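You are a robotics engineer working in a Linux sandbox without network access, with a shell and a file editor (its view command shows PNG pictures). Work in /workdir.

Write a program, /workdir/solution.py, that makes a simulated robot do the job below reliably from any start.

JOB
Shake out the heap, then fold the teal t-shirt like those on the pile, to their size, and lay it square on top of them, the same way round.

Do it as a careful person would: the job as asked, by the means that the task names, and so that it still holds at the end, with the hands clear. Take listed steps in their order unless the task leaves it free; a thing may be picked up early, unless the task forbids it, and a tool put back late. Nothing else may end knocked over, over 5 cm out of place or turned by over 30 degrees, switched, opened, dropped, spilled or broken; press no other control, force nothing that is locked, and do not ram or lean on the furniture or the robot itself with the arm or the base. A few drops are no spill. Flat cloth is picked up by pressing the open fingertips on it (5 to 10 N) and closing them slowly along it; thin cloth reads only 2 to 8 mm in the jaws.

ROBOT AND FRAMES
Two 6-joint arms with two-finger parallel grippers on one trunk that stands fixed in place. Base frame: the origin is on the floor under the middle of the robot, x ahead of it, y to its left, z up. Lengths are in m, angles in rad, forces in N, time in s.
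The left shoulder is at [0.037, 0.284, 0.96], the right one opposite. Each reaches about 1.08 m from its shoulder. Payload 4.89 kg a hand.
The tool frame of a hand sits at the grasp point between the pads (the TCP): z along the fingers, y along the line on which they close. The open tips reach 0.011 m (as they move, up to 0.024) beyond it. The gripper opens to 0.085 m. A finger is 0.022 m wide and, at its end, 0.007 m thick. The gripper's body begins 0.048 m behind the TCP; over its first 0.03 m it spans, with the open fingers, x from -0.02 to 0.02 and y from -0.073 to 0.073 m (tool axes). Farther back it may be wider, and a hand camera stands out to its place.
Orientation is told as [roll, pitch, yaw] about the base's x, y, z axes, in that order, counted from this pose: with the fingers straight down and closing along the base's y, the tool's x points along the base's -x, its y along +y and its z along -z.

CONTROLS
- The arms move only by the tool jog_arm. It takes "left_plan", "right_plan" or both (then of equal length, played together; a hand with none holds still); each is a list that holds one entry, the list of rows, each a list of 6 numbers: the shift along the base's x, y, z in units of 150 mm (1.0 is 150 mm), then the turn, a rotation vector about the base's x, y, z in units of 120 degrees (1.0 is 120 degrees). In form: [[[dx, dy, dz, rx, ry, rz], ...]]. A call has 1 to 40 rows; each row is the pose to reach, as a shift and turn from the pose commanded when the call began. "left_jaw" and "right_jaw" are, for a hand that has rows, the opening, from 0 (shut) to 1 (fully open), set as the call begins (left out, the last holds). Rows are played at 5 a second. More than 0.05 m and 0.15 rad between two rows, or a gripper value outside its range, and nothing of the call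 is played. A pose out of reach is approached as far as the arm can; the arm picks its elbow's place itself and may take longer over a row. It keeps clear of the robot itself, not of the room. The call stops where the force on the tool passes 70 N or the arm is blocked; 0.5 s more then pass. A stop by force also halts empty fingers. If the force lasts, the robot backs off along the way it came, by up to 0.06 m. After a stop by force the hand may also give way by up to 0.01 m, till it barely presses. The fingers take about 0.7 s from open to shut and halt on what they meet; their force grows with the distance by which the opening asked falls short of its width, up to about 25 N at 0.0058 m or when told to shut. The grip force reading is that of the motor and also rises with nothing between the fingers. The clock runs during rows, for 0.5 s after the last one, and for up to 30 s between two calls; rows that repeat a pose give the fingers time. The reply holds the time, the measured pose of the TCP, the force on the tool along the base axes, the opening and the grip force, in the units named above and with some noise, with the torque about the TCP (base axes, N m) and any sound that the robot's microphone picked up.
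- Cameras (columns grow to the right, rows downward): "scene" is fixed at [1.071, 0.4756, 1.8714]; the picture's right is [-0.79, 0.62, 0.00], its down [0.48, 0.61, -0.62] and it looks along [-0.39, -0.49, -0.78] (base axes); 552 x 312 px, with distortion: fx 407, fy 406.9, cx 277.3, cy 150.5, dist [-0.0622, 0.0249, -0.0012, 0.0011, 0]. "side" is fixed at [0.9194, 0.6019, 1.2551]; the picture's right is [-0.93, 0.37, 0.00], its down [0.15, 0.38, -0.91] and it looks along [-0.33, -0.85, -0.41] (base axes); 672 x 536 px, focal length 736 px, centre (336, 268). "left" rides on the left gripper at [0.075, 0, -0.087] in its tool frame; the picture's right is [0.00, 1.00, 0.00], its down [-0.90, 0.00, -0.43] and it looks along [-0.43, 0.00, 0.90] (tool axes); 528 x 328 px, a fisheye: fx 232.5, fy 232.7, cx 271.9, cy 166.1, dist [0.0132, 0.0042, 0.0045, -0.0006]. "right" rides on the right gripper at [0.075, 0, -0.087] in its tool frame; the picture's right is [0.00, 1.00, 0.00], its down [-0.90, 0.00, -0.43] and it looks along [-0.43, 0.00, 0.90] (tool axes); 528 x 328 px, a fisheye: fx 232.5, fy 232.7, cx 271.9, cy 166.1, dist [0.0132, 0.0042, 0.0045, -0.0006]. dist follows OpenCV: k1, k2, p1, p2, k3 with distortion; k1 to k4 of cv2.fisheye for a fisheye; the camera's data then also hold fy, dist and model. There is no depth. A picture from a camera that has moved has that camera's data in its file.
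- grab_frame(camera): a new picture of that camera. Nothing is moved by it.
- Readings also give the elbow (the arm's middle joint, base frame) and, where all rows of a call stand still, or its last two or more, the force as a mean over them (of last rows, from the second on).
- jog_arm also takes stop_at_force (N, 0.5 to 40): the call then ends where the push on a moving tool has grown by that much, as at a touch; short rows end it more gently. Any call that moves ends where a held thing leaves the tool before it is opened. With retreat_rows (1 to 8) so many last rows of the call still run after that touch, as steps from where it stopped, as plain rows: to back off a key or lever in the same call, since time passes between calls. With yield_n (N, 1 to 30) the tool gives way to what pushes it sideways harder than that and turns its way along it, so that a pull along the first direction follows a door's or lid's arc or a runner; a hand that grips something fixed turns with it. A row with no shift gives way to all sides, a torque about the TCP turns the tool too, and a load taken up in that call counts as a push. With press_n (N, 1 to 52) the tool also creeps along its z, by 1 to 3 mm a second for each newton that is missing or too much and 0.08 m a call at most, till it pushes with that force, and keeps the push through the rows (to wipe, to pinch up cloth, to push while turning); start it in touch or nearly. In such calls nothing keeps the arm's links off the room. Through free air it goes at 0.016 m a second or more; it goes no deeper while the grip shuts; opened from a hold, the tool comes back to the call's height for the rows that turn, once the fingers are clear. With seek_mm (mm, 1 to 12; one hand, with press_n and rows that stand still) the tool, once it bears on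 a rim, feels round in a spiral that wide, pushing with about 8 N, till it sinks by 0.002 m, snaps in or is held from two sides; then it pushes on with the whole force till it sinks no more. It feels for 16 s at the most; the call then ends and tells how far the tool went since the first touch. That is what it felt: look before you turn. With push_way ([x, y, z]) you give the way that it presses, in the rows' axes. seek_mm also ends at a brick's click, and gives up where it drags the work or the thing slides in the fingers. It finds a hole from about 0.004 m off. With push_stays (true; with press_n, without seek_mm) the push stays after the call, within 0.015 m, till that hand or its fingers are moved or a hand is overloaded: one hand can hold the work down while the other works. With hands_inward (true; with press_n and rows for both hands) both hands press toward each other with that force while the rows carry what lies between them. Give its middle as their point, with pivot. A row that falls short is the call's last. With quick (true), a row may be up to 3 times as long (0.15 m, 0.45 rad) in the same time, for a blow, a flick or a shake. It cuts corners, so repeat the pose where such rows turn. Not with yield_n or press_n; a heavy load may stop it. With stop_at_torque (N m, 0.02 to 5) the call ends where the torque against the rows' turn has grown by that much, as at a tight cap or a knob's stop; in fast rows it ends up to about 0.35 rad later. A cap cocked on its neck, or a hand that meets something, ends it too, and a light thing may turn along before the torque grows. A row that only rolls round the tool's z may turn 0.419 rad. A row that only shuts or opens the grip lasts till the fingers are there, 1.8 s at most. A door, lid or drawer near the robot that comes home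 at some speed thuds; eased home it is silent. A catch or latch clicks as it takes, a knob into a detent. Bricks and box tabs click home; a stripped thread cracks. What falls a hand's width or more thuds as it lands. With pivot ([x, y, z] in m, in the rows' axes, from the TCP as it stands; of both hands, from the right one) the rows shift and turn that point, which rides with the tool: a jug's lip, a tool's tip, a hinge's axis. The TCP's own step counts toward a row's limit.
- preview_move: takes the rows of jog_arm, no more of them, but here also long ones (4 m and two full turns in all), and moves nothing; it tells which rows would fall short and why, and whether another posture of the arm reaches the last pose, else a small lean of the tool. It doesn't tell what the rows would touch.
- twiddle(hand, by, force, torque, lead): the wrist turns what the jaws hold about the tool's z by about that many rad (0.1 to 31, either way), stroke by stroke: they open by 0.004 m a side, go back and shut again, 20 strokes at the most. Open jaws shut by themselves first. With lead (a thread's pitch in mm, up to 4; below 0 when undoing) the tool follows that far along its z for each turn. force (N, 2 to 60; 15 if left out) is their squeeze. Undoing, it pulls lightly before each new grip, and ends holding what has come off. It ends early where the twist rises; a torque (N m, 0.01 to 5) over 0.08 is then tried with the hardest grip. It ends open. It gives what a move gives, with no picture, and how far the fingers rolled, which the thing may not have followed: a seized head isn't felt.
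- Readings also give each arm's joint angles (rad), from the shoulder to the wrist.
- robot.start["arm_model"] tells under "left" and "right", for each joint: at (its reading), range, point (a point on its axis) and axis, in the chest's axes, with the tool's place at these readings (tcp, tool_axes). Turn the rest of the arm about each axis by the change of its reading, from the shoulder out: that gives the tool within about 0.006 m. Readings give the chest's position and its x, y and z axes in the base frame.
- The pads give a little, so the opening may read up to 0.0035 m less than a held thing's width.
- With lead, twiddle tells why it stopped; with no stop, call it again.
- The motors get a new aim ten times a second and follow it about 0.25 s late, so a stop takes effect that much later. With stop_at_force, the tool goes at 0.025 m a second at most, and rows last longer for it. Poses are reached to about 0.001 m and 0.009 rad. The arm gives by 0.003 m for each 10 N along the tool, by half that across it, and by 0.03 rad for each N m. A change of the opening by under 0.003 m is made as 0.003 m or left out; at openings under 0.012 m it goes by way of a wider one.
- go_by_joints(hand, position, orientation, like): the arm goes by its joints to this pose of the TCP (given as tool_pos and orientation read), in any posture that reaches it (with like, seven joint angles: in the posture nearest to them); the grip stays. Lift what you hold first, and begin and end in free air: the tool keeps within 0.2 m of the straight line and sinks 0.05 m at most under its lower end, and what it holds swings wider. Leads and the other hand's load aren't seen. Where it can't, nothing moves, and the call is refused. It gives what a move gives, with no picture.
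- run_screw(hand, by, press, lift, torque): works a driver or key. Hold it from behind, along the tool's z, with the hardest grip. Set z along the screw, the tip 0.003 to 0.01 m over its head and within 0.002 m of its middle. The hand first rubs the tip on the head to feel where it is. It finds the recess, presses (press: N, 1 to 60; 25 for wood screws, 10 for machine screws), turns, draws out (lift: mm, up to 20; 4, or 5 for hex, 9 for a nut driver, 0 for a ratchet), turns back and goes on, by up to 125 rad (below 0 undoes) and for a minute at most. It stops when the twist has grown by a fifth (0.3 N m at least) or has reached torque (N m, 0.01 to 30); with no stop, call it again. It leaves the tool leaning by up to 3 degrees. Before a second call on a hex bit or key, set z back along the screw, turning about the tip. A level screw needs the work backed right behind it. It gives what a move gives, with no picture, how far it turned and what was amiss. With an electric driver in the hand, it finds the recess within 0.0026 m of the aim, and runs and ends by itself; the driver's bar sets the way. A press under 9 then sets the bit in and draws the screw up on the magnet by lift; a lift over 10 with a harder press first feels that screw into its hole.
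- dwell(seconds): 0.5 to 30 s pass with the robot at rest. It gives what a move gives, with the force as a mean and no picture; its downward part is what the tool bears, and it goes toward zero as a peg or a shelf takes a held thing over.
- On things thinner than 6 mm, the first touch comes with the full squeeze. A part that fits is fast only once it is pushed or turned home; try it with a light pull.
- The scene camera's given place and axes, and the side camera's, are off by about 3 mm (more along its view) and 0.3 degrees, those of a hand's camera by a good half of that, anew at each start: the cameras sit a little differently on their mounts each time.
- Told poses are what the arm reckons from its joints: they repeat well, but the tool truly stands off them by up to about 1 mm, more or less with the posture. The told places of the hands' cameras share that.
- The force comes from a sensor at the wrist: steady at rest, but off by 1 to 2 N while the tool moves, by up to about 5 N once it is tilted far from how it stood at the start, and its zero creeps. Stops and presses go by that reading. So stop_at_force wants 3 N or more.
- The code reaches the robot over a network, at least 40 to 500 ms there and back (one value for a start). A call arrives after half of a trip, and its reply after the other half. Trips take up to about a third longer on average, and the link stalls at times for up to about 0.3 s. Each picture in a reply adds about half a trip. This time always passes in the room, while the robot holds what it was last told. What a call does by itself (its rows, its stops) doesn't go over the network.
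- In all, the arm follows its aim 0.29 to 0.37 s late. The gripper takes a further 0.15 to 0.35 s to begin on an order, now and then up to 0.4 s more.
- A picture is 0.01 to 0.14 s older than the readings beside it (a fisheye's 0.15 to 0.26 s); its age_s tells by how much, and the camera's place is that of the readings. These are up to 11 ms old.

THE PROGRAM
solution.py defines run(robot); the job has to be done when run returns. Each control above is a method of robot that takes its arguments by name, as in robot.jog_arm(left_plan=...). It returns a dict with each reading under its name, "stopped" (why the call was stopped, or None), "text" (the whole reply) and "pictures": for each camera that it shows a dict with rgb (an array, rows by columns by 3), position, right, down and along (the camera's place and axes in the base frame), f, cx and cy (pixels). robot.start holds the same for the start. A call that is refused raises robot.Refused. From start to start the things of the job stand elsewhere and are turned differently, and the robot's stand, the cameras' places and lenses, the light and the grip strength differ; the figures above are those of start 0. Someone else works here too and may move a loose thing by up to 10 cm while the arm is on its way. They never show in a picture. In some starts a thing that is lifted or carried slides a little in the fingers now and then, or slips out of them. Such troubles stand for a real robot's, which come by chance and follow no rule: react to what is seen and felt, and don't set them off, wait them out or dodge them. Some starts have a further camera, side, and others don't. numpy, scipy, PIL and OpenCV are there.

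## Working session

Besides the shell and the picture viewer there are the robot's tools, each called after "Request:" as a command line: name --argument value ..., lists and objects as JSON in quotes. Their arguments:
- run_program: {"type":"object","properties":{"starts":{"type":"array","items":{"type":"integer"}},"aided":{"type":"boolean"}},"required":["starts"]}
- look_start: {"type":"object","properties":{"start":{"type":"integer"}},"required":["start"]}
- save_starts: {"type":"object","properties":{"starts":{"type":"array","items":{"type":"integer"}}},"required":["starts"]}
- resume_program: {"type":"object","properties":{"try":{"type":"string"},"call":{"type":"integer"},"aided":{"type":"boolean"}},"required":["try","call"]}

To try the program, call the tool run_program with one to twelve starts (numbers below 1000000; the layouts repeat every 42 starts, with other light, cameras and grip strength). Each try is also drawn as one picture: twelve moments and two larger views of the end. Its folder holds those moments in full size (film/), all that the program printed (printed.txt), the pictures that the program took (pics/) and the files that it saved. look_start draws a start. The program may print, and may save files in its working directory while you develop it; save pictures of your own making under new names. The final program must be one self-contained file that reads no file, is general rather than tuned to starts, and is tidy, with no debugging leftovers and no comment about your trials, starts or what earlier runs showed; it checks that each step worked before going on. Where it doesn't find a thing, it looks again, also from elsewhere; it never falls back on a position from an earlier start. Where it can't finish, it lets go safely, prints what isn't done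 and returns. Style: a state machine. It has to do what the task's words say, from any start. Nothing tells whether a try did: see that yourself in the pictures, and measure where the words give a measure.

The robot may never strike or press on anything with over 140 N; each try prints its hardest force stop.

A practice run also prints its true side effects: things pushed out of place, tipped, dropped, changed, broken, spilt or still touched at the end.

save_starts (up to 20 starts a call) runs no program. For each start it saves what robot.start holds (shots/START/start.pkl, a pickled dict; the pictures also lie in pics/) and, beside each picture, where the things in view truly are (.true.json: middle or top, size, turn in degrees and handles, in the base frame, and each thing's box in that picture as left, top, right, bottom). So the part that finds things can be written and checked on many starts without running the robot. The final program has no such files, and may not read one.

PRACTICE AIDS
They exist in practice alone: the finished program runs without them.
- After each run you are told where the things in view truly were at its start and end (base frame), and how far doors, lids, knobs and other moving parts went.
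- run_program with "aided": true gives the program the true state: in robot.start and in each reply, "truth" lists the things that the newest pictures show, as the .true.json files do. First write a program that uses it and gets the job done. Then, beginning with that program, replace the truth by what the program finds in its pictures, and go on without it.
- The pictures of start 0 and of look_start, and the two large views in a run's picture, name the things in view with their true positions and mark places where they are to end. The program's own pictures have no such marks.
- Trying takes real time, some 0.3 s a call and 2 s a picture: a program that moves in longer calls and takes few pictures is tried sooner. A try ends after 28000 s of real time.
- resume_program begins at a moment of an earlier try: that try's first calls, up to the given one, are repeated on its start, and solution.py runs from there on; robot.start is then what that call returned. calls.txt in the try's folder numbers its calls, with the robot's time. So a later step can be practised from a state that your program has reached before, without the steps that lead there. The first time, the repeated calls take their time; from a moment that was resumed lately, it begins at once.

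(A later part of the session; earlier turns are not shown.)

```bash
cd /workdir && wc -l dev/*.py && cat dev/main.py && cat dev/dbg.py && cat dev/build.py
```

```text
     2 dev/baked.py
    59 dev/base.py
     7 dev/build.py
    21 dev/dbg.py
    20 dev/dry3.py
    52 dev/dry4.py
    13 dev/ds.py
    21 dev/e1.py
    57 dev/e2.py
   172 dev/e3.py
    11 dev/ends.py
   226 dev/eye.py
    30 dev/geo.py
    14 dev/ins.py
   491 dev/job.py
   441 dev/job_008.py
   469 dev/job_009.py
    13 dev/kin.py
    17 dev/main.py
    13 dev/mkbase.py
    35 dev/mock.py
    12 dev/mont.py
     3 dev/plan.py
   210 dev/rig.py
     4 dev/seg.py
    26 dev/show.py
    13 dev/sides.py
    24 dev/stages.py
    17 dev/tp.py
    21 dev/tv.py
    97 dev/x1.py
    17 dev/xs.py
  2628 total
X=[-0.12,0,0]; Z=[0,0,0.12]
V=dict(w=0.04,inset=0.006,shake=[X,X],centre=0.25,minflap=0.038,swing=0.5,deep=0.014,pw=0.065,gather=0.025,pitch=0.9,side=True,
       narrow=0.008,hemtip=0.18,hemdrop=0.045,hemswing=0.0,tip=0.0,preroll=1.0,forth=0.007,beyond=0.04,low=0.025,press=4,spreads=(0.045,0.1),open=0.085,lips=(0,))
V['as']=0.014; V['ah']=0.008
PLAN={13:dict(preroll=0.0),16:dict(preroll=0.5),17:dict(preroll=0.0,pitch=0.5),26:dict(preroll=0.5,pitch=0.5),33:dict(preroll=0.0,pitch=0.7),34:dict(preroll=0.5,pitch=0.7),
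      24:dict(tip=0.15),25:dict(pitch=1.1,low=0.02),27:dict(beyond=0.1),28:dict(pw=0.055),30:dict(tip=0.15,pw=0.075,deep=0.008),31:dict(deep=0.024,pw=0.06)}
def run(robot):
    V['side']='side' in robot.start['pictures'] or robot.start['t']>0
    j=Job(robot)
    try:
        i=START_IDS[(robot.start['left_tool_pos'][0],robot.start['right_tool_pos'][0])]
        k=sorted(PLAN).index(i) if i in PLAN else 0
        V.update(hemdrop=[0.045,0.035][k%2],hemswing=[0.0,0.0,0.35,0.35][k%4],lips=[(0,),(0.04,-0.04)][k%2],spreads=[(0.045,0.1),(0.1,0.04),(0.05,)][k%3])
        V.update(PLAN.get(i,{}))
        log(V); j.run()
    except Exception: log(traceback.format_exc())
    log('done',time.time()-_T0)
import pickle, time, traceback
_T0=time.time(); _LOG=open('log.txt','w')
def log(*a):
    with np.printoptions(precision=3,suppress=True): print(*[round(float(x),3) if isinstance(x,float) else x for x in a],file=_LOG,flush=True)
_N=[0,0]
def _trace(self,rows,args,astray):
    _N[1]+=1; r=self.last
    log(f"  #{_N[1]} t={r['t']:.1f} real={time.time()-_T0:.0f} n={len(args[next(iter(rows))+'_plan'][0])}",*[k for k in args if k[-4:] not in('plan',)],*[f"{h[0]}:{np.round(self.measured(h)[0],3)} w={r[h+'_grip_width']*1000:.1f} F={r[h+'_contact_force']}" for h in rows],('ASTRAY',astray,[self.tip[h] for h in astray]) if astray else '',('STOP '+r['stopped'][:90]) if r['stopped'] else '')
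    if time.time()-_T0>_LIMIT: raise TimeoutError('real time')
_LIMIT=3000
Rig.trace=_trace
def _picture(self,camera,tag=''):
    r=self.robot.grab_frame(camera=camera); pic=r['pictures'][camera]; _N[0]+=1; _N[1]+=1
    pickle.dump(dict(pic,truth=r.get('truth'),tips={h:self.measured(h) for h in HANDS},t=self.last['t']),open(f"snap_{_N[0]:03d}_{camera}_{tag or getattr(self,'tag','')}.pkl",'wb'))
    for x in r.get('truth') or []:
        if 'teal' in x['name']: self.truth=x; log('  snap',_N[0],camera,tag,x['own_corners'],x['neck'],x['lies_open'],x['top_z']); break
    else: log('  snap',_N[0],camera,tag or getattr(self,'tag',''))
    for x in r.get('truth') or []:
        if 'orange' in x['name']: self.pile=x
    return pic
Rig.picture=_picture
import sys,pickle,glob,re
ids={}
for f in glob.glob('shots/*/start.pkl'):
    s=pickle.load(open(f,'rb')); ids[(s['left_tool_pos'][0],s['right_tool_pos'][0])]=int(f.split('/')[1])
src=''.join(open(f'dev/{n}.py').read()+'\n' for n in sys.argv[1:])
if 'START_IDS' in src: src=f'START_IDS={ids}\n'+src
open('solution.py','w').write(src)
```

```bash
cd /workdir && cat dev/rig.py
```

```text
import math
import numpy as np
import cv2
from scipy.spatial.transform import Rotation as Rot

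HANDS = ("left", "right")
SIDE = {"left": 1.0, "right": -1.0}
UP = np.array([0.0, 0.0, 1.0])
DOWN = np.diag([-1.0, 1.0, -1.0])
TIP = 0.024
SPARE = 0.012
WALL_SIDE = -0.505
# Fingertips, knuckles and camera of a half-open hand, from between the fingertips in tool axes.
HAND_CORNERS = np.array([[x, y * side, z] for side in (1, -1) for x, y, z in
                         ((0.011, 0.03, 0), (0.02, 0.07, -0.072), (-0.02, 0.07, -0.072), (0.095, 0.02, -0.105))])


def unit(v):
    v = np.asarray(v, float)
    return v / (np.linalg.norm(v) + 1e-12)


def heading(v):
    return math.atan2(v[1], v[0])


def way(angle):
    return np.array([math.cos(angle), math.sin(angle)])


def across(v):
    return np.array([-v[1], v[0]])


def turn(axis, angle):
    return Rot.from_rotvec(unit(axis) * angle).as_matrix()


def lean(toward, angle):
    """Rotation that swings fingers pointing down toward a level direction."""
    return turn([toward[1], -toward[0], 0.0], angle)


def upright(yaw=0.0):
    return turn(UP, yaw) @ DOWN


class Arm:
    def __init__(self, hand, start):
        model = start["arm_model"][hand]
        self.side = SIDE[hand]
        self.base = np.array(start["chest position"]) + model["point"][0]

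    def joints(self, tip, z):
        """Wrist and elbow points for fingertip places and finger directions (arrays of 3-vectors)."""
        wrist = tip - (0.242 + TIP) * z
        d = wrist - self.base
        head = np.arctan2(d[..., 1], d[..., 0]) + self.side * np.arcsin(np.minimum(1, 0.134 / np.hypot(d[..., 0], d[..., 1])))
        zero = np.zeros_like(head)
        ahead = np.stack([np.cos(head), np.sin(head), zero], -1)
        normal = np.stack([-np.sin(head), np.cos(head), zero], -1)
        link = np.cross(z, normal)
        inner = wrist - 0.1 * link / np.linalg.norm(link, axis=-1, keepdims=True)
        outer = inner + self.side * 0.134 * normal
        v = outer - self.base
        span = np.linalg.norm(v, axis=-1)
        rise = np.arctan2(v[..., 2], (v * ahead).sum(-1)) + np.arccos(np.clip((0.425 ** 2 + span ** 2 - 0.392 ** 2) / (0.85 * span), -1, 1))
        elbow = self.base + 0.425 * (np.cos(rise)[..., None] * ahead + np.sin(rise)[..., None] * UP)
        return 0.817 - span, np.stack([elbow, outer, inner, wrist, tip - 0.06 * z], -2)

    def spare(self, tip, R):
        return float(self.joints(np.asarray(tip, float), R[:, 2])[0])

    def within_reach(self, tips, turns):
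        """Leans each pose by as little as keeps the wrist off the right-hand wall and brings it within reach."""
        rolls = np.linspace(0, -0.8, 41)
        zs = np.array([Rot.from_euler("x", a).apply(turns.as_matrix()[:, :, 2]) for a in rolls])
        room = self.joints(tips, zs)[1][..., 1].min(-1)
        turns = Rot.from_rotvec(np.outer(rolls[np.argmax(np.minimum(room, WALL_SIDE), axis=0)], [1, 0, 0])) * turns
        out = tips - self.base
        axis = np.stack([out[:, 1], -out[:, 0], 0 * out[:, 0]], -1)
        axis /= np.linalg.norm(axis, axis=1, keepdims=True)
        z = turns.as_matrix()[:, :, 2]
        angles = np.linspace(0, 1.1, 45)[:, None, None]
        zs = z * np.cos(angles) + np.cross(axis, z) * np.sin(angles) + axis * (axis * z).sum(1, keepdims=True) * (1 - np.cos(angles))
        spare = np.where(zs[..., 2] < -0.35, self.joints(tips, zs)[0], -1.0)
        spare[0] = self.joints(tips, z)[0]
        best = np.argmax(np.minimum(spare, SPARE), axis=0)
        return Rot.from_rotvec(axis * angles[best, 0]) * turns

    def farthest(self, y, z):
        """How far ahead the fingertips can go at this side offset and height."""
        tips = np.array([[x, y, z] for x in np.arange(0.6, 1.2, 0.005)])
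        out = (tips - self.base) * [1, 1, 0]
        spare = self.joints(tips, math.sin(1.05) * out / np.linalg.norm(out, axis=1, keepdims=True) - math.cos(1.05) * UP)[0]
        return tips[spare > 0.006, 0].max(initial=0.6)

    def skimming(self, tip, R):
        """A fingertip place raised so that no part of the hand, leaning to reach it, is lower."""
        R = self.within_reach(tip[None], Rot.from_matrix(R[None])).as_matrix()[0]
        return tip - min(0, (HAND_CORNERS @ R[2]).min()) * UP

    def pinch_pose(self, tip, closing, least=0.0):
        """Turn of a hand whose fingertips stand level at a point and close as nearly as can be along a line."""
        out = unit((tip - self.base)[:2])
        best = None
        for twist in np.radians([0, 15, -15, 30, -30, 45, -45, 60, -60, 75, -75, 90]):
            toward = way(heading(closing) + twist + math.pi / 2)
            toward = toward if toward @ out > 0 else -toward
            for angle in np.arange(least, 0.75, 0.07):
                R = lean(toward, angle) @ upright(heading(toward))
                if self.spare(tip, R) > SPARE + 0.003:
                    cost = abs(twist) + 0.8 * angle
                    if best is None or cost < best[0]:
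                        best = (cost, R)
                    break
            if best and best[0] <= abs(twist) + 0.8 * least:
                break
        return best


class Rig:
    def __init__(self, robot):
        self.robot = robot
        self.last = robot.start
        self.arm = {h: Arm(h, robot.start) for h in HANDS}
        self.tip, self.R = {}, {}
        self.sync(HANDS)

    def measured(self, hand):
        R = Rot.from_euler("xyz", self.last[hand + "_orientation"]).as_matrix() @ DOWN
        return np.array(self.last[hand + "_tool_pos"]) + TIP * R[:, 2], R

    def sync(self, hands):
        for h in hands:
            self.tip[h], self.R[h] = self.measured(h)

    def width(self, hand):
        return self.last[hand + "_grip_width"]

    def force(self, hand):
        return np.array(self.last[hand + "_contact_force"])

    def play(self, rows, jaw=None, **options):
        """Plays rows of (fingertip, turn) for each hand; False if the robot stopped short."""
        count = len(next(iter(rows.values())))
        for first in range(0, count, 40):
            args = dict(options)
            for h, path in rows.items():
                part = path[first:first + 40]
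                tcp = self.tip[h] - TIP * self.R[h][:, 2]
                args[h + "_plan"] = [[np.r_[(p - TIP * R[:, 2] - tcp) / 0.15,
                                            Rot.from_matrix(R @ self.R[h].T).as_rotvec() / math.radians(120)].tolist()
                                      for p, R in part]]
                if jaw and h in jaw:
                    args[h + "_jaw"] = float(np.clip(jaw[h] / 0.085, 0, 1))
                self.tip[h], self.R[h] = part[-1]
            self.last = self.robot.jog_arm(**args)
            astray = [h for h in rows if np.linalg.norm(self.measured(h)[0] - self.tip[h]) > 0.012]
            self.trace(rows, args, astray)
            self.sync(rows if self.last["stopped"] or "press_n" in options else astray)
            if self.last["stopped"] or (astray and "press_n" not in options):
                return False
        return True

    def trace(self, rows, args, astray):
        pass

    def route(self, goals, step, spin):
        """Rows through waypoints (fingertip, turn); None keeps the last value."""
        poses = {}
        for h, points in goals.items():
            tips, turns = [self.tip[h]], [self.R[h]]
            for p, R in points:
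                tips.append(tips[-1] if p is None else np.asarray(p, float))
                turns.append(turns[-1] if R is None else R)
            tips, turns = np.array(tips), Rot.from_matrix(np.array(turns))
            share = np.linspace(0, 1, 13)[1:]
            leg = np.repeat(np.arange(len(points)), len(share))
            share = np.tile(share, len(points))[:, None]
            dense = tips[leg] + (tips[leg + 1] - tips[leg]) * share
            swing = (turns[1:] * turns[:-1].inv()).as_rotvec()
            turned = self.arm[h].within_reach(dense, Rot.from_rotvec(swing[leg] * share) * turns[leg])
            poses[h] = (np.vstack([tips[:1], dense]), Rot.concatenate([turns[:1], turned]))
        effort = 1e-6
        for tips, turns in poses.values():
            tcp = tips - TIP * turns.as_matrix()[:, :, 2]
            effort = np.maximum(effort, np.maximum(np.linalg.norm(np.diff(tcp, axis=0), axis=1) / step,
                                                   (turns[1:] * turns[:-1].inv()).magnitude() / spin))
        clock = np.r_[0, np.cumsum(effort)]
        marks = clock[::12] if len(clock) <= 61 else clock[[0, -1]]
        ticks = np.concatenate([np.linspace(a, b, math.ceil(b - a - 1e-3) + 1)[1:] for a, b in zip(marks, marks[1:])])
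        at = np.interp(ticks if len(ticks) else clock[-1:], clock, np.arange(len(clock)))
        i = np.minimum(at.astype(int), len(clock) - 2)
        share = (at - i)[:, None]
        rows = {}
        for h, (tips, turns) in poses.items():
            swing = (turns[i + 1] * turns[i].inv()).as_rotvec()
            rows[h] = list(zip(tips[i] + (tips[i + 1] - tips[i]) * share, (Rot.from_rotvec(swing * share) * turns[i]).as_matrix()))
        return rows

    def move(self, goals, jaw=None, step=0.047, hold=0, **options):
        rows = self.route(goals, step, 0.14)
        return self.play({h: r + r[-1:] * hold for h, r in rows.items()}, jaw, **options)

    def stand(self, hands, rows, jaw=None, **options):
        return self.play({h: [(self.tip[h], self.R[h])] * rows for h in hands}, jaw, **options)

    def picture(self, camera):
        return self.robot.grab_frame(camera=camera)["pictures"][camera]
```

```bash
cd /workdir && cat dev/eye.py
```

```text
from scipy.ndimage import binary_fill_holes, gaussian_filter1d, maximum_filter1d

CELL, STEP = 0.002, 0.003
GRID = np.stack(np.meshgrid(np.arange(0.5, 1.3, CELL), np.arange(-0.66, 0.7, CELL), indexing="ij"), -1)

# Half the outline of the flat t-shirt: distance from its middle line, distance down from the collar.
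NECK_POINT, SLEEVE_TIP, HEM_CORNER = np.array([0.052, 0.0]), np.array([0.247, 0.098]), np.array([0.157, 0.43])
# Angles at the armpit and at the tip of a sleeve that lies open, and of one doubled along its length.
SLEEVE_ANGLES = ((0.78, 1.27), (1.1, 0.55))


def spaced(line, gap):
    """Evenly spaced points on a polyline and their right-hand normals."""
    line = np.array(line, float)
    run = np.r_[0, np.cumsum(np.linalg.norm(np.diff(line, axis=0), axis=1))]
    at = np.linspace(0, run[-1], max(3, int(run[-1] / gap)) + 1)
    points = np.c_[np.interp(at, run, line[:, 0]), np.interp(at, run, line[:, 1])]
    step = np.diff(points, axis=0)
    step /= np.linalg.norm(step, axis=1, keepdims=True)
    return (points[1:] + points[:-1]) / 2, np.c_[step[:, 1], -step[:, 0]]


def swing(a, b):
    """Angle from one level direction to another."""
    return np.arctan2(a[..., 0] * b[..., 1] - a[..., 1] * b[..., 0], (a * b).sum(-1))


def largest(mask):
    mask = cv2.morphologyEx(mask.astype(np.uint8), cv2.MORPH_OPEN, np.ones((3, 3), np.uint8))
    count, labels, stats, _ = cv2.connectedComponentsWithStats(mask, connectivity=4)
    return labels == 1 + np.argmax(stats[1:, 4]) if count > 1 else mask > 0


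def area(mask):
    return mask.sum() * CELL ** 2


class View:
    """A hand camera's picture laid out on a level plane, white-balanced on the table."""

    def __init__(self, picture, height):
        ray = np.dstack([GRID, np.full(GRID.shape[:2], height)]) - picture["position"]
        x, y, z = (ray @ np.array(picture[axis]) for axis in ("right", "down", "along"))
        off = np.hypot(x, y) + 1e-9
        angle = np.arctan2(off, z)
        scale = angle * np.polyval([*picture["dist"][::-1], 1], angle ** 2) / off
        u, v = picture["f"] * x * scale + picture["cx"], picture["fy"] * y * scale + picture["cy"]
        rows, columns = picture["rgb"].shape[:2]
        self.seen = (angle < 1.05) & (u > 1) & (u < columns - 2) & (v > 1) & (v < rows - 2)
        self.clear = self.seen & (y < 0.1 * z) & (angle < 0.85)
        rgb = cv2.GaussianBlur(picture["rgb"].astype(np.float32), (0, 0), 0.7)
        rgb = cv2.remap(rgb, u.astype(np.float32), v.astype(np.float32), cv2.INTER_LINEAR)
        near = rgb[self.clear]
        pale = near[np.ptp(near, axis=1) < 0.3 * near.max(1)]
        self.rgb = rgb / np.maximum(np.median(pale if len(pale) > 100 else near, axis=0), 1)
        r, g, b = np.moveaxis(self.rgb, -1, 0)
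        self.teal = self.seen & ((g - r) > 0.11 * (g + r + 0.1)) & (g > 0.75 * b) & (g > 0.08)
        self.coloured = self.seen & (np.ptp(self.rgb, axis=-1) > 0.27 * (self.rgb.max(-1) + 0.1))


def table_edge(views):
    """How far ahead the table begins: where its plain top ends toward the robot."""
    marks = sum((v.seen & ~v.teal & (v.coloured | (v.rgb.max(-1) < 0.45))).sum(1) for v in views)
    seen = sum((v.seen & ~v.teal).sum(1) for v in views)
    off = np.flatnonzero((marks > 0.45 * seen) & (seen > 50) & (GRID[:, 0, 0] < 0.75))
    return GRID[off[-1], 0, 0] if len(off) else None


def others(view, edge):
    """What lies on the table in another colour than the shirt's."""
    return view.coloured & (cv2.dilate(view.teal.astype(np.uint8), np.ones((5, 5))) == 0) & (GRID[..., 0] > edge + 0.005)


class Outline:
    """The shirt's silhouette, as all the given views agree on it."""

    def __init__(self, views):
        teal = np.any([v.teal for v in views], 0) & ~np.any([v.clear & ~v.teal for v in views], 0)
        self.mask = binary_fill_holes(largest(teal))
        self.area = area(self.mask)
        if not self.found():
            return
        self.cells = GRID[self.mask]
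        self.centre = self.cells.mean(0)
        self.print_area = area(self.mask & ~teal & np.any([v.clear & (v.rgb[..., 0] > 0.6) for v in views], 0))
        rim = max(cv2.findContours(self.mask.astype(np.uint8), cv2.RETR_EXTERNAL, cv2.CHAIN_APPROX_NONE)[0], key=len)[:, 0]
        rim = gaussian_filter1d(GRID[rim[:, 1], rim[:, 0]], 1.3, axis=0, mode="wrap")
        if cv2.contourArea(rim.astype(np.float32), True) < 0:
            rim = rim[::-1]
        self.points, self.normals = spaced(np.vstack([rim, rim[:1]]), STEP)
        before, after = self.points - np.roll(self.points, 7, 0), np.roll(self.points, -7, 0) - self.points
        self.bend = swing(before, after)
        self.outward = np.array([unit(unit(a) - unit(b)) for a, b in zip(before, after)])
        self.corners, self.notches = (np.flatnonzero((bend >= maximum_filter1d(bend, 13, mode="wrap")) & (bend > 0.5))
                                      for bend in (self.bend, -self.bend))

    def found(self):
        return self.area > 0.008

    def tip(self, origin, allowed):
        """The allowed point of the outline farthest from a place, and the way it points."""
        reach = np.where(allowed, np.linalg.norm(self.points - origin, axis=1) + 0.012 * self.bend, -1)
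        point = self.points[np.argmax(reach)]
        return point, unit(point - self.cells[np.linalg.norm(self.cells - point, axis=1) < 0.04].mean(0))

    def run(self, start, end, sense):
        """Length of the outline between two of its points, going round in one sense."""
        return (sense * (end - start)) % len(self.points) * STEP

    def flanks(self):
        """The flanks that the outline shows, the truest first, one for each armpit."""
        best = []
        for armpit in self.notches:
            tried = [Flank(self, tip, armpit, hem, sense) for sense in (1, -1)
                     for tip in self.corners if 0.06 < self.run(tip, armpit, sense) < 0.19
                     for hem in self.corners if 0.1 < self.run(armpit, hem, sense) < 0.4]
            best += sorted(tried, key=lambda flank: flank.misfit)[:1]
        return sorted(best, key=lambda flank: flank.misfit)


class Flank:
    """One side of the shirt on its outline: sleeve tip, armpit and hem corner."""

    def __init__(self, outline, tip, armpit, hem, sense):
        self.tip, self.armpit, self.hem = outline.points[[tip, armpit, hem]]
        self.tip_way, self.hem_way = outline.outward[[tip, hem]]
        self.outline, self.sense = outline, sense
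        self.top = (tip - sense * np.arange(135)) % len(outline.points)
        sleeve, side = self.armpit - self.tip, self.hem - self.armpit
        self.side = np.linalg.norm(side)
        angles = -sense * np.array([swing(sleeve, side), swing(outline.points[self.top[30]] - self.tip, sleeve)])
        self.misfit = np.linalg.norm([
            min(0, -outline.bend[armpit] - 1.35) / 0.45,
            min(0, outline.bend[tip] - 1.2) / 0.45,
            min(0, outline.bend[hem] - 1.25) / 0.4,
            (outline.run(tip, armpit, sense) - 0.127) / 0.027,
            (np.linalg.norm(sleeve) - 0.11) / 0.02,
            (self.side - 0.25) / 0.045,
            (self.side / outline.run(armpit, hem, sense) - 1) / 0.09,
            min(np.linalg.norm(angles - usual) for usual in SLEEVE_ANGLES) / 0.33])

    def shoulder(self, steps):
        """The point so many steps up the shoulder from the sleeve's tip, and the way it points."""
        index = self.top[steps]
        return self.outline.points[index], unit(self.tip_way + steps / 5 * self.outline.normals[index])

    def collar(self):
        """Middle of the collar, a dip between two corners; None if it does not show."""
        bend, at = self.outline.bend[self.top], np.arange(62, 108)
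        clear = np.minimum(bend[at - 18], 0.8) + np.minimum(bend[at + 18], 0.8) + 0.2 * (bend[at - 18] + bend[at + 18]) - bend[at]
        best = at[np.argmax(clear)]
        return self.outline.points[self.top[[best - 18, best + 18]]].mean(0) if clear.max() > 1.1 else None


def straight_edge(outline, normal):
    """The long straight stretch of the outline facing a given way: its normal, offset and length."""
    facing = outline.points[outline.normals @ normal > 0.85]
    if len(facing) < 10:
        return normal, (outline.points @ normal).max(), 0.0
    normals = np.array([way(heading(normal) + a) for a in np.linspace(-0.3, 0.3, 61)])
    depth = normals @ facing.T
    support = np.exp(-0.5 * ((depth[:, :, None] - depth[:, None]) / 0.005) ** 2).sum(2)
    i, j = np.unravel_index(np.argmax(support), support.shape)
    return normals[i], depth[i, j], STEP * (abs(depth[i] - depth[i, j]) < 0.01).sum()


class Block:
    """A folded shirt as a rectangle; `ahead` points to its collar."""

    def __init__(self, outline, ahead):
        left, right = straight_edge(outline, across(ahead)), straight_edge(outline, -across(ahead))
        aside = unit(left[0] * left[2] - right[0] * right[2] + 1e-6 * across(ahead))
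        self.ahead, self.aside = -across(aside), aside
        self.along, self.off = outline.cells @ self.ahead, outline.cells @ aside
        self.back, self.front = np.percentile(self.along, [0.3, 99.97])
        self.length = self.front - self.back
        slices = np.linspace(self.back + 0.03, self.front - 0.04, 9)
        self.sides = np.array([self.sides_at(s) for s in slices])
        self.right, self.left = np.median(self.sides, axis=0)
        self.width = self.left - self.right
        self.bulge = max(self.off.max() - self.left, self.right - self.off.min())
        self.fill = outline.area / max(self.length * self.width, 1e-6)

    def at(self, along, off):
        return along * self.ahead + off * self.aside

    def sides_at(self, along):
        gap = abs(self.along - along)
        off = self.off[gap <= max(0.006, gap.min())]
        return off.min(), off.max()

    def back_at(self, off):
        gap = abs(self.off - off)
        return self.along[gap <= max(0.006, gap.min())].min()


class Pile:
    """The top shirt of the pile: its middle, the way its collar points, its size."""

    def __init__(self, view, edge):
        stack = largest(others(view, edge))
        self.found = area(stack) > 0.015
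        if not self.found:
            return
        shade = view.rgb / (view.rgb.sum(-1, keepdims=True) + 0.05)
        depth = cv2.distanceTransform(binary_fill_holes(stack).astype(np.uint8), cv2.DIST_L2, 3)
        colour = np.median(shade[depth > 0.6 * depth.max()], axis=0)
        alike = np.linalg.norm(shade - colour, axis=-1) < 0.5 * np.linalg.norm(colour - 1 / 3)
        top = binary_fill_holes(largest(alike & stack))
        self.cells = GRID[top]
        self.whole = bool(view.clear[cv2.dilate(top.astype(np.uint8), np.ones((5, 5))) > 0].all())
        mean = self.cells.mean(0)
        turns = np.linspace(0, math.pi, 360, endpoint=False)
        depths = (self.cells[::3] - mean) @ np.array([np.cos(turns), np.sin(turns)])
        sizes = np.ptp(np.percentile(depths, [1, 99], axis=0), axis=0)
        self.collar = way(turns[np.argmin(np.where(sizes > np.roll(sizes, 180), sizes * np.roll(sizes, 180), np.inf))])
        axes = np.array([self.collar, across(self.collar)])
        spans = np.percentile((self.cells - mean) @ axes.T, [0.05, 99.95], axis=0)
        self.length, self.width = spans[1] - spans[0] + 0.006
        self.centre = mean + spans.mean(0) @ axes
        light = np.log(view.rgb.sum(-1) + 0.05).astype(np.float32)
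        seams = np.maximum(cv2.GaussianBlur(light, (0, 0), 4) - cv2.GaussianBlur(light, (0, 0), 1), 0)[top]
        along, aside = (self.cells - self.centre) @ self.collar, (self.cells - self.centre) @ across(self.collar)
        zone = (abs(aside) < 0.28 * self.width) & (abs(along) > 0.15 * self.length) & (abs(along) < 0.42 * self.length)
        self.contrast = np.log(np.mean(seams[zone & (along > 0)] ** 2) / np.mean(seams[zone & (along < 0)] ** 2))
        self.collar = self.collar * math.copysign(1, self.contrast)
```

```bash
cd /workdir && sed -n 1,260p dev/job.py
```

```text
HOLDING = 0.0012
TIME_LIMIT = 2400


class Setback(Exception):
    """A step went wrong; the shirt is put down and looked at again."""


class GiveUp(Exception):
    """The job cannot be finished."""


def lifted_by(height, tension=0.15):
    """Reach that a dragged cloth loses when its end is held at this height."""
    return math.sqrt(height ** 2 + 2 * height * tension) - tension * math.acosh(1 + height / tension)


class Job:
    def __init__(self, robot):
        self.rig = Rig(robot)
        self.table = 0.75
        self.edge = None
        self.middle = 0.12
        self.pile, self.pile_top = None, None
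        self.shirt = self.flank = self.crease = self.block = self.free_end = None
        self.held = set()
        self.shaken = False
        self.poor_hangs = 0
        self.setbacks = 0
        self.smoothings = 0

    # Moving and gripping

    def above(self, xy, height):
        return np.array([xy[0], xy[1], self.table + height])

    def check(self, arrived):
        if any(self.rig.width(h) < HOLDING for h in self.held):
            raise Setback("the shirt left the fingers")
        if not arrived:
            raise Setback("a hand stopped short")

    def move(self, goals, jaw=None, **options):
        self.check(self.rig.move(goals, jaw, **options))

    def risen(self, hand, height=0.1):
        tip = self.rig.tip[hand]
        return self.above(tip, max(height, tip[2] - self.table)), None

    def feel(self, hand, xy, height):
        """Height of the surface under a place, by touch."""
        rig = self.rig
        R = rig.arm[hand].pinch_pose(self.above(xy, 0), [0, 1])[1]
        self.move({hand: [(self.above(xy, height), R)]}, {hand: 0})
        for _ in range(10):
            rig.stand([hand], 12, press_n=6)
            if rig.force(hand)[2] > 3.5:
                level = rig.tip[hand][2]
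                self.move({hand: [(rig.tip[hand] + 0.08 * UP, None)]})
                return level + 0.0015
        raise GiveUp("no surface was felt under the hand")

    def pinch(self, places, opening, thickness=0.005, others=None):
        """Presses open fingertips on the cloth at each (place, turn) and closes them."""
        rig = self.rig
        goals = {h: [self.risen(h, thickness + 0.09), (self.above(xy, thickness + 0.08), R), (self.above(xy, thickness), R)]
                 for h, (xy, R) in places.items()}
        goals.update({h: [self.risen(h), pose, pose] for h, pose in (others or {}).items()})
        self.move(goals, {h: opening for h in places})
        rig.stand(places, 2 + round(thickness / 0.005), press_n=6)
        rig.stand(places, 1, {h: 0 for h in places}, press_n=6)
        if any(rig.width(h) < HOLDING for h in places):
            self.let_go(places)
            raise Setback("a pinch closed on nothing")
        self.held |= set(places)

    def corner_grip(self, hand, corner, out):
        """Place and turn for pinching a corner that points a given way; None if out of reach."""
        xy = corner - V["inset"] * out
        pose = self.rig.arm[hand].pinch_pose(self.above(xy, 0), out)
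        return pose and (xy, pose[1])

    def let_go(self, hands, opening=0.045):
        self.held -= set(hands)
        self.rig.stand(hands, 1, {h: opening for h in hands})

    def shake(self, *strokes):
        rig = self.rig
        self.check(rig.play({h: [(rig.tip[h] + np.array(stroke) * k, rig.R[h]) for stroke in strokes for k in (1, 1, 0, 0)]
                             for h in self.held}, quick=True))
        self.shaken = True

    def parked(self, hand):
        return np.array([0.62, SIDE[hand] * 0.33 + self.middle / 2, self.table + 0.38]), upright()

    def fold_over(self, feet, toward, flaps, end_height, swing):
        """Carries each held flap over its foot on the crease and lets it fall on the other side."""
        rig = self.rig
        goals = {}
        for h, foot in feet.items():
            flap = flaps[h]
            tilt = lean(-toward, swing) @ rig.R[h]
            goals[h] = [(self.above(foot - 0.55 * flap * toward, 0.66 * flap + 0.01), None),
                        (self.above(foot, 0.84 * flap + 0.008), None),
                        (self.above(foot + 0.55 * flap * toward, 0.6 * flap + 0.015), tilt),
                        (self.above(foot + (flap - 0.4 * end_height) * toward, end_height), tilt)]
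        self.move(goals, step=0.033)
        self.let_go(list(feet))

    # Looking

    def viewpoint(self, x, y):
        return np.array([x, y, self.table + 0.46]), lean([1, 0], 0.15) @ upright()

    def views(self, places, height):
        self.move({h: [self.risen(h), self.viewpoint(*xy)] for h, xy in places.items()}, {h: 0.06 for h in places}, hold=1)
        return [View(self.rig.picture(h), height) for h in places]

    def look(self, height=0.005):
        """The shirt's outline, from the usual place or else from others."""
        for x, y in ((0.70, self.middle), (0.78, -0.17), (0.78, 0.3), (0.6, 0.05)):
            views = self.views({h: (x, y + SIDE[h] * 0.145) for h in HANDS}, self.table + height)
            self.edge = self.edge or table_edge(views)
            self.shirt = Outline(views)
            if self.shirt.found() and self.edge:
                pile = largest(others(views[1], self.edge) & (GRID[..., 1] < 0.05))
                if area(pile) > 0.003:
                    self.middle = float(np.clip(GRID[pile][:, 1].max() + 0.275, 0.0, 0.2))
                return self.shirt
        raise GiveUp("the teal shirt is nowhere to be seen on the table")

    def find_pile(self):
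        height = (self.pile_top or self.table + 0.04) - 0.005
        places = [self.pile.centre] if self.pile else []
        for place in places + [(0.86, -0.3), (1.0, -0.3), (0.86, 0.0), (0.86, 0.3)]:
            for _ in range(3):
                hand = "right" if place[1] < 0.1 else "left"
                pile = Pile(self.views({hand: (place[0] - 0.1, max(place[1], -0.33))}, height)[0], self.edge)
                if not pile.found:
                    break
                if pile.whole and np.linalg.norm(pile.centre - place) < 0.05:
                    self.pile = pile
                    return
                place = pile.centre
        raise GiveUp("the pile is nowhere to be seen")

    # States

    def survey(self):
        """Finds the heap and the pile, and feels how high the table and the pile are."""
        heap = self.look(0.01)
        self.table = self.feel("left", (self.edge + 0.1, heap.cells[:, 1].max() + 0.15), 0.05)
        self.find_pile()
        self.pile_top = self.feel("right", self.pile.centre, 0.08)
        self.edge = None
        log("survey", self.table, self.pile_top, self.pile.centre, math.degrees(heading(self.pile.collar)), self.pile.length, self.pile.width, self.middle)
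        return self.inspect

    def inspect(self):
        """Decides from the shirt's outline what it needs next."""
        shirt = self.look()
        flanks = [flank for flank in shirt.flanks() if flank.misfit < 3]
        log("inspect", self.middle, shirt.area, shirt.print_area * 1e4, np.array([[f.misfit, f.side] for f in flanks]).ravel())
        self.flank = flanks[0] if flanks else None
        if not self.shaken:
            return self.string_out
        flanks = sorted((f for f in flanks if f.misfit < 1.85 and f.side > 0.208), key=lambda f: f.armpit[0])
        if flanks and shirt.print_area < 1e-4:
            self.crease = self.first_crease(*flanks[:2]) if len(flanks) > 1 else self.second_crease(flanks[0])
            if self.crease and self.side_grips(flanks[0]):
                self.flank = flanks[0]
                return self.fold_side
        for flank in flanks:
            if shirt.area > 0.078 and self.poor_hangs < 3 and self.side_grips(flank):
                self.flank = flank
                self.poor_hangs += 0.4 if flank.side > 0.232 else 1
                return self.hang_by_side
        return self.string_out

    def strip_width(self):
        """The width to fold to; the packet spreads a little when it is carried and smoothed."""
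        return self.pile.width - V["narrow"]

    def first_crease(self, near, far):
        """Where to fold the near side of a shirt that lies flat; None if it is not flat enough."""
        collar = near.collar()
        if collar is None or near.sense == far.sense:
            return None
        axis = collar - (near.hem + far.hem) / 2
        out = unit(across(axis) * np.sign(axis[1]))
        log("flat?", np.array([np.linalg.norm(axis), out[0], (near.hem - far.hem) @ out, (near.armpit - collar) @ out, (collar - far.armpit) @ out,
                               (near.tip - collar) @ out, (collar - far.tip) @ out]))
        flat = (min(near.side, far.side) > 0.228 and np.linalg.norm(axis) > 0.4 and out[0] < -0.9 and (near.hem - far.hem) @ out > 0.245
                and min((near.armpit - collar) @ out, (collar - far.armpit) @ out) > 0.143)
        return (out, collar @ out + self.strip_width() / 2, None) if flat else None

    def second_crease(self, flank):
        """Where to fold the open side of a shirt whose other side is folded in well; None if it is not."""
        collar = flank.collar()
        if collar is None:
            return None
        inward, first, length = straight_edge(self.shirt, np.array([np.sign(collar[0] - flank.armpit[0]), 0.0]))
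        neck, armpit, hem = (first - p @ inward for p in (collar, flank.armpit, flank.hem))
        size, width = np.ptp(self.shirt.cells @ across(inward)), self.strip_width()
        log("half folded? len neck armpit hem size", np.array([length, neck, armpit, hem, size]))
        good = (length > 0.33 and 0.41 < size < 0.47 and flank.side > 0.228 and abs(neck - width / 2) < 0.018
                and armpit - neck > 0.143 and hem - width > 0.025)
        return (-inward, np.clip(2 * neck, width - 0.001, width + 0.005) - first, collar) if good else None

    def lay_line(self):
        """Shakes the shirt in the left hand and draws it out along the table; its outline, still held."""
        rig = self.rig
        start = np.array([self.edge + 0.19, max(0.0, self.middle - 0.09)])
        end = start + [0.02, 0.52]
        watch = self.viewpoint(self.edge + 0.1, start[1] - 0.03)
        for _ in range(3):
            self.move({"left": [self.risen("left", 0.15), (self.above(start, 0.6), upright())], "right": [self.parked("right")] * 2})
            self.shake([0, 0, -0.11], [0, 0, -0.11])
            self.move({"left": [(self.above(start, 0.47), None), (self.above(start + [0.01, 0.19], 0.29), upright()),
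                                (self.above(start + [0.02, 0.38], 0.13), None), (self.above(end, 0.05), None)],
                       "right": [(None, None), (None, None), (None, None), watch]}, {"right": 0.06}, step=0.04, hold=1)
            line = Outline([View(rig.picture("right"), self.table + 0.005)])
            if line.found() and area(line.mask & (GRID[..., 0] < self.edge)) < 0.002:
                return line
        raise Setback("the shirt does not come to lie behind the hand")

    def string_out(self):
        """Shakes the shirt by one tip after another, till it trails a far corner."""
        rig, shirt = self.rig, self.shirt
        self.poor_hangs = 0
        allowed = (shirt.points[:, 0] > self.edge + 0.002) & (np.linalg.norm(shirt.points - rig.arm["left"].base[:2], axis=1) < 0.99)
        if not allowed.any() or shirt.centre[1] < self.middle - 0.27:
            return self.fetch
        if self.shaken and self.flank:
            sleeve = allowed & (np.linalg.norm(shirt.points - self.flank.tip, axis=1) < 0.03)
            allowed = sleeve if sleeve.any() else allowed
        tip, out = shirt.tip(shirt.centre, allowed)
        if not self.shaken:
            tip = tip - 0.012 * out * (1 + self.setbacks)
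        for enough in (0.398, 0.38, 0.35, 0.3):
            grip = self.corner_grip("left", tip, out)
            if not grip:
                raise Setback("the shirt's tip is out of reach")
            self.pinch({"left": grip}, V["w"], 0.005 if self.shaken else 0.02, {"right": self.parked("right")})
            line = self.lay_line()
            hand = rig.tip["left"][:2]
            tip, out = line.tip(hand, (line.points[:, 1] < hand[1] - 0.08) & (line.points[:, 0] > self.edge + 0.01))
            log("line", tip, out, np.linalg.norm(tip - hand))
            self.free_end = self.corner_grip("right", tip, out)
            if self.free_end and np.linalg.norm(tip - hand) > enough:
                return self.spread
            self.let_go(["left"])
        raise Setback("the shirt stays bunched")

    def fetch(self):
        """Brings the shirt from the right of the table to the place of work."""
        shirt = self.shirt
        tip, out = shirt.tip(self.rig.arm["left"].base[:2] + [0.7, -2.0], shirt.points[:, 0] > self.edge + 0.015)
        xy = (shirt.centre + tip) / 2
        on_pile = np.linalg.norm(self.pile.cells - xy, axis=1).min() < 0.03
```

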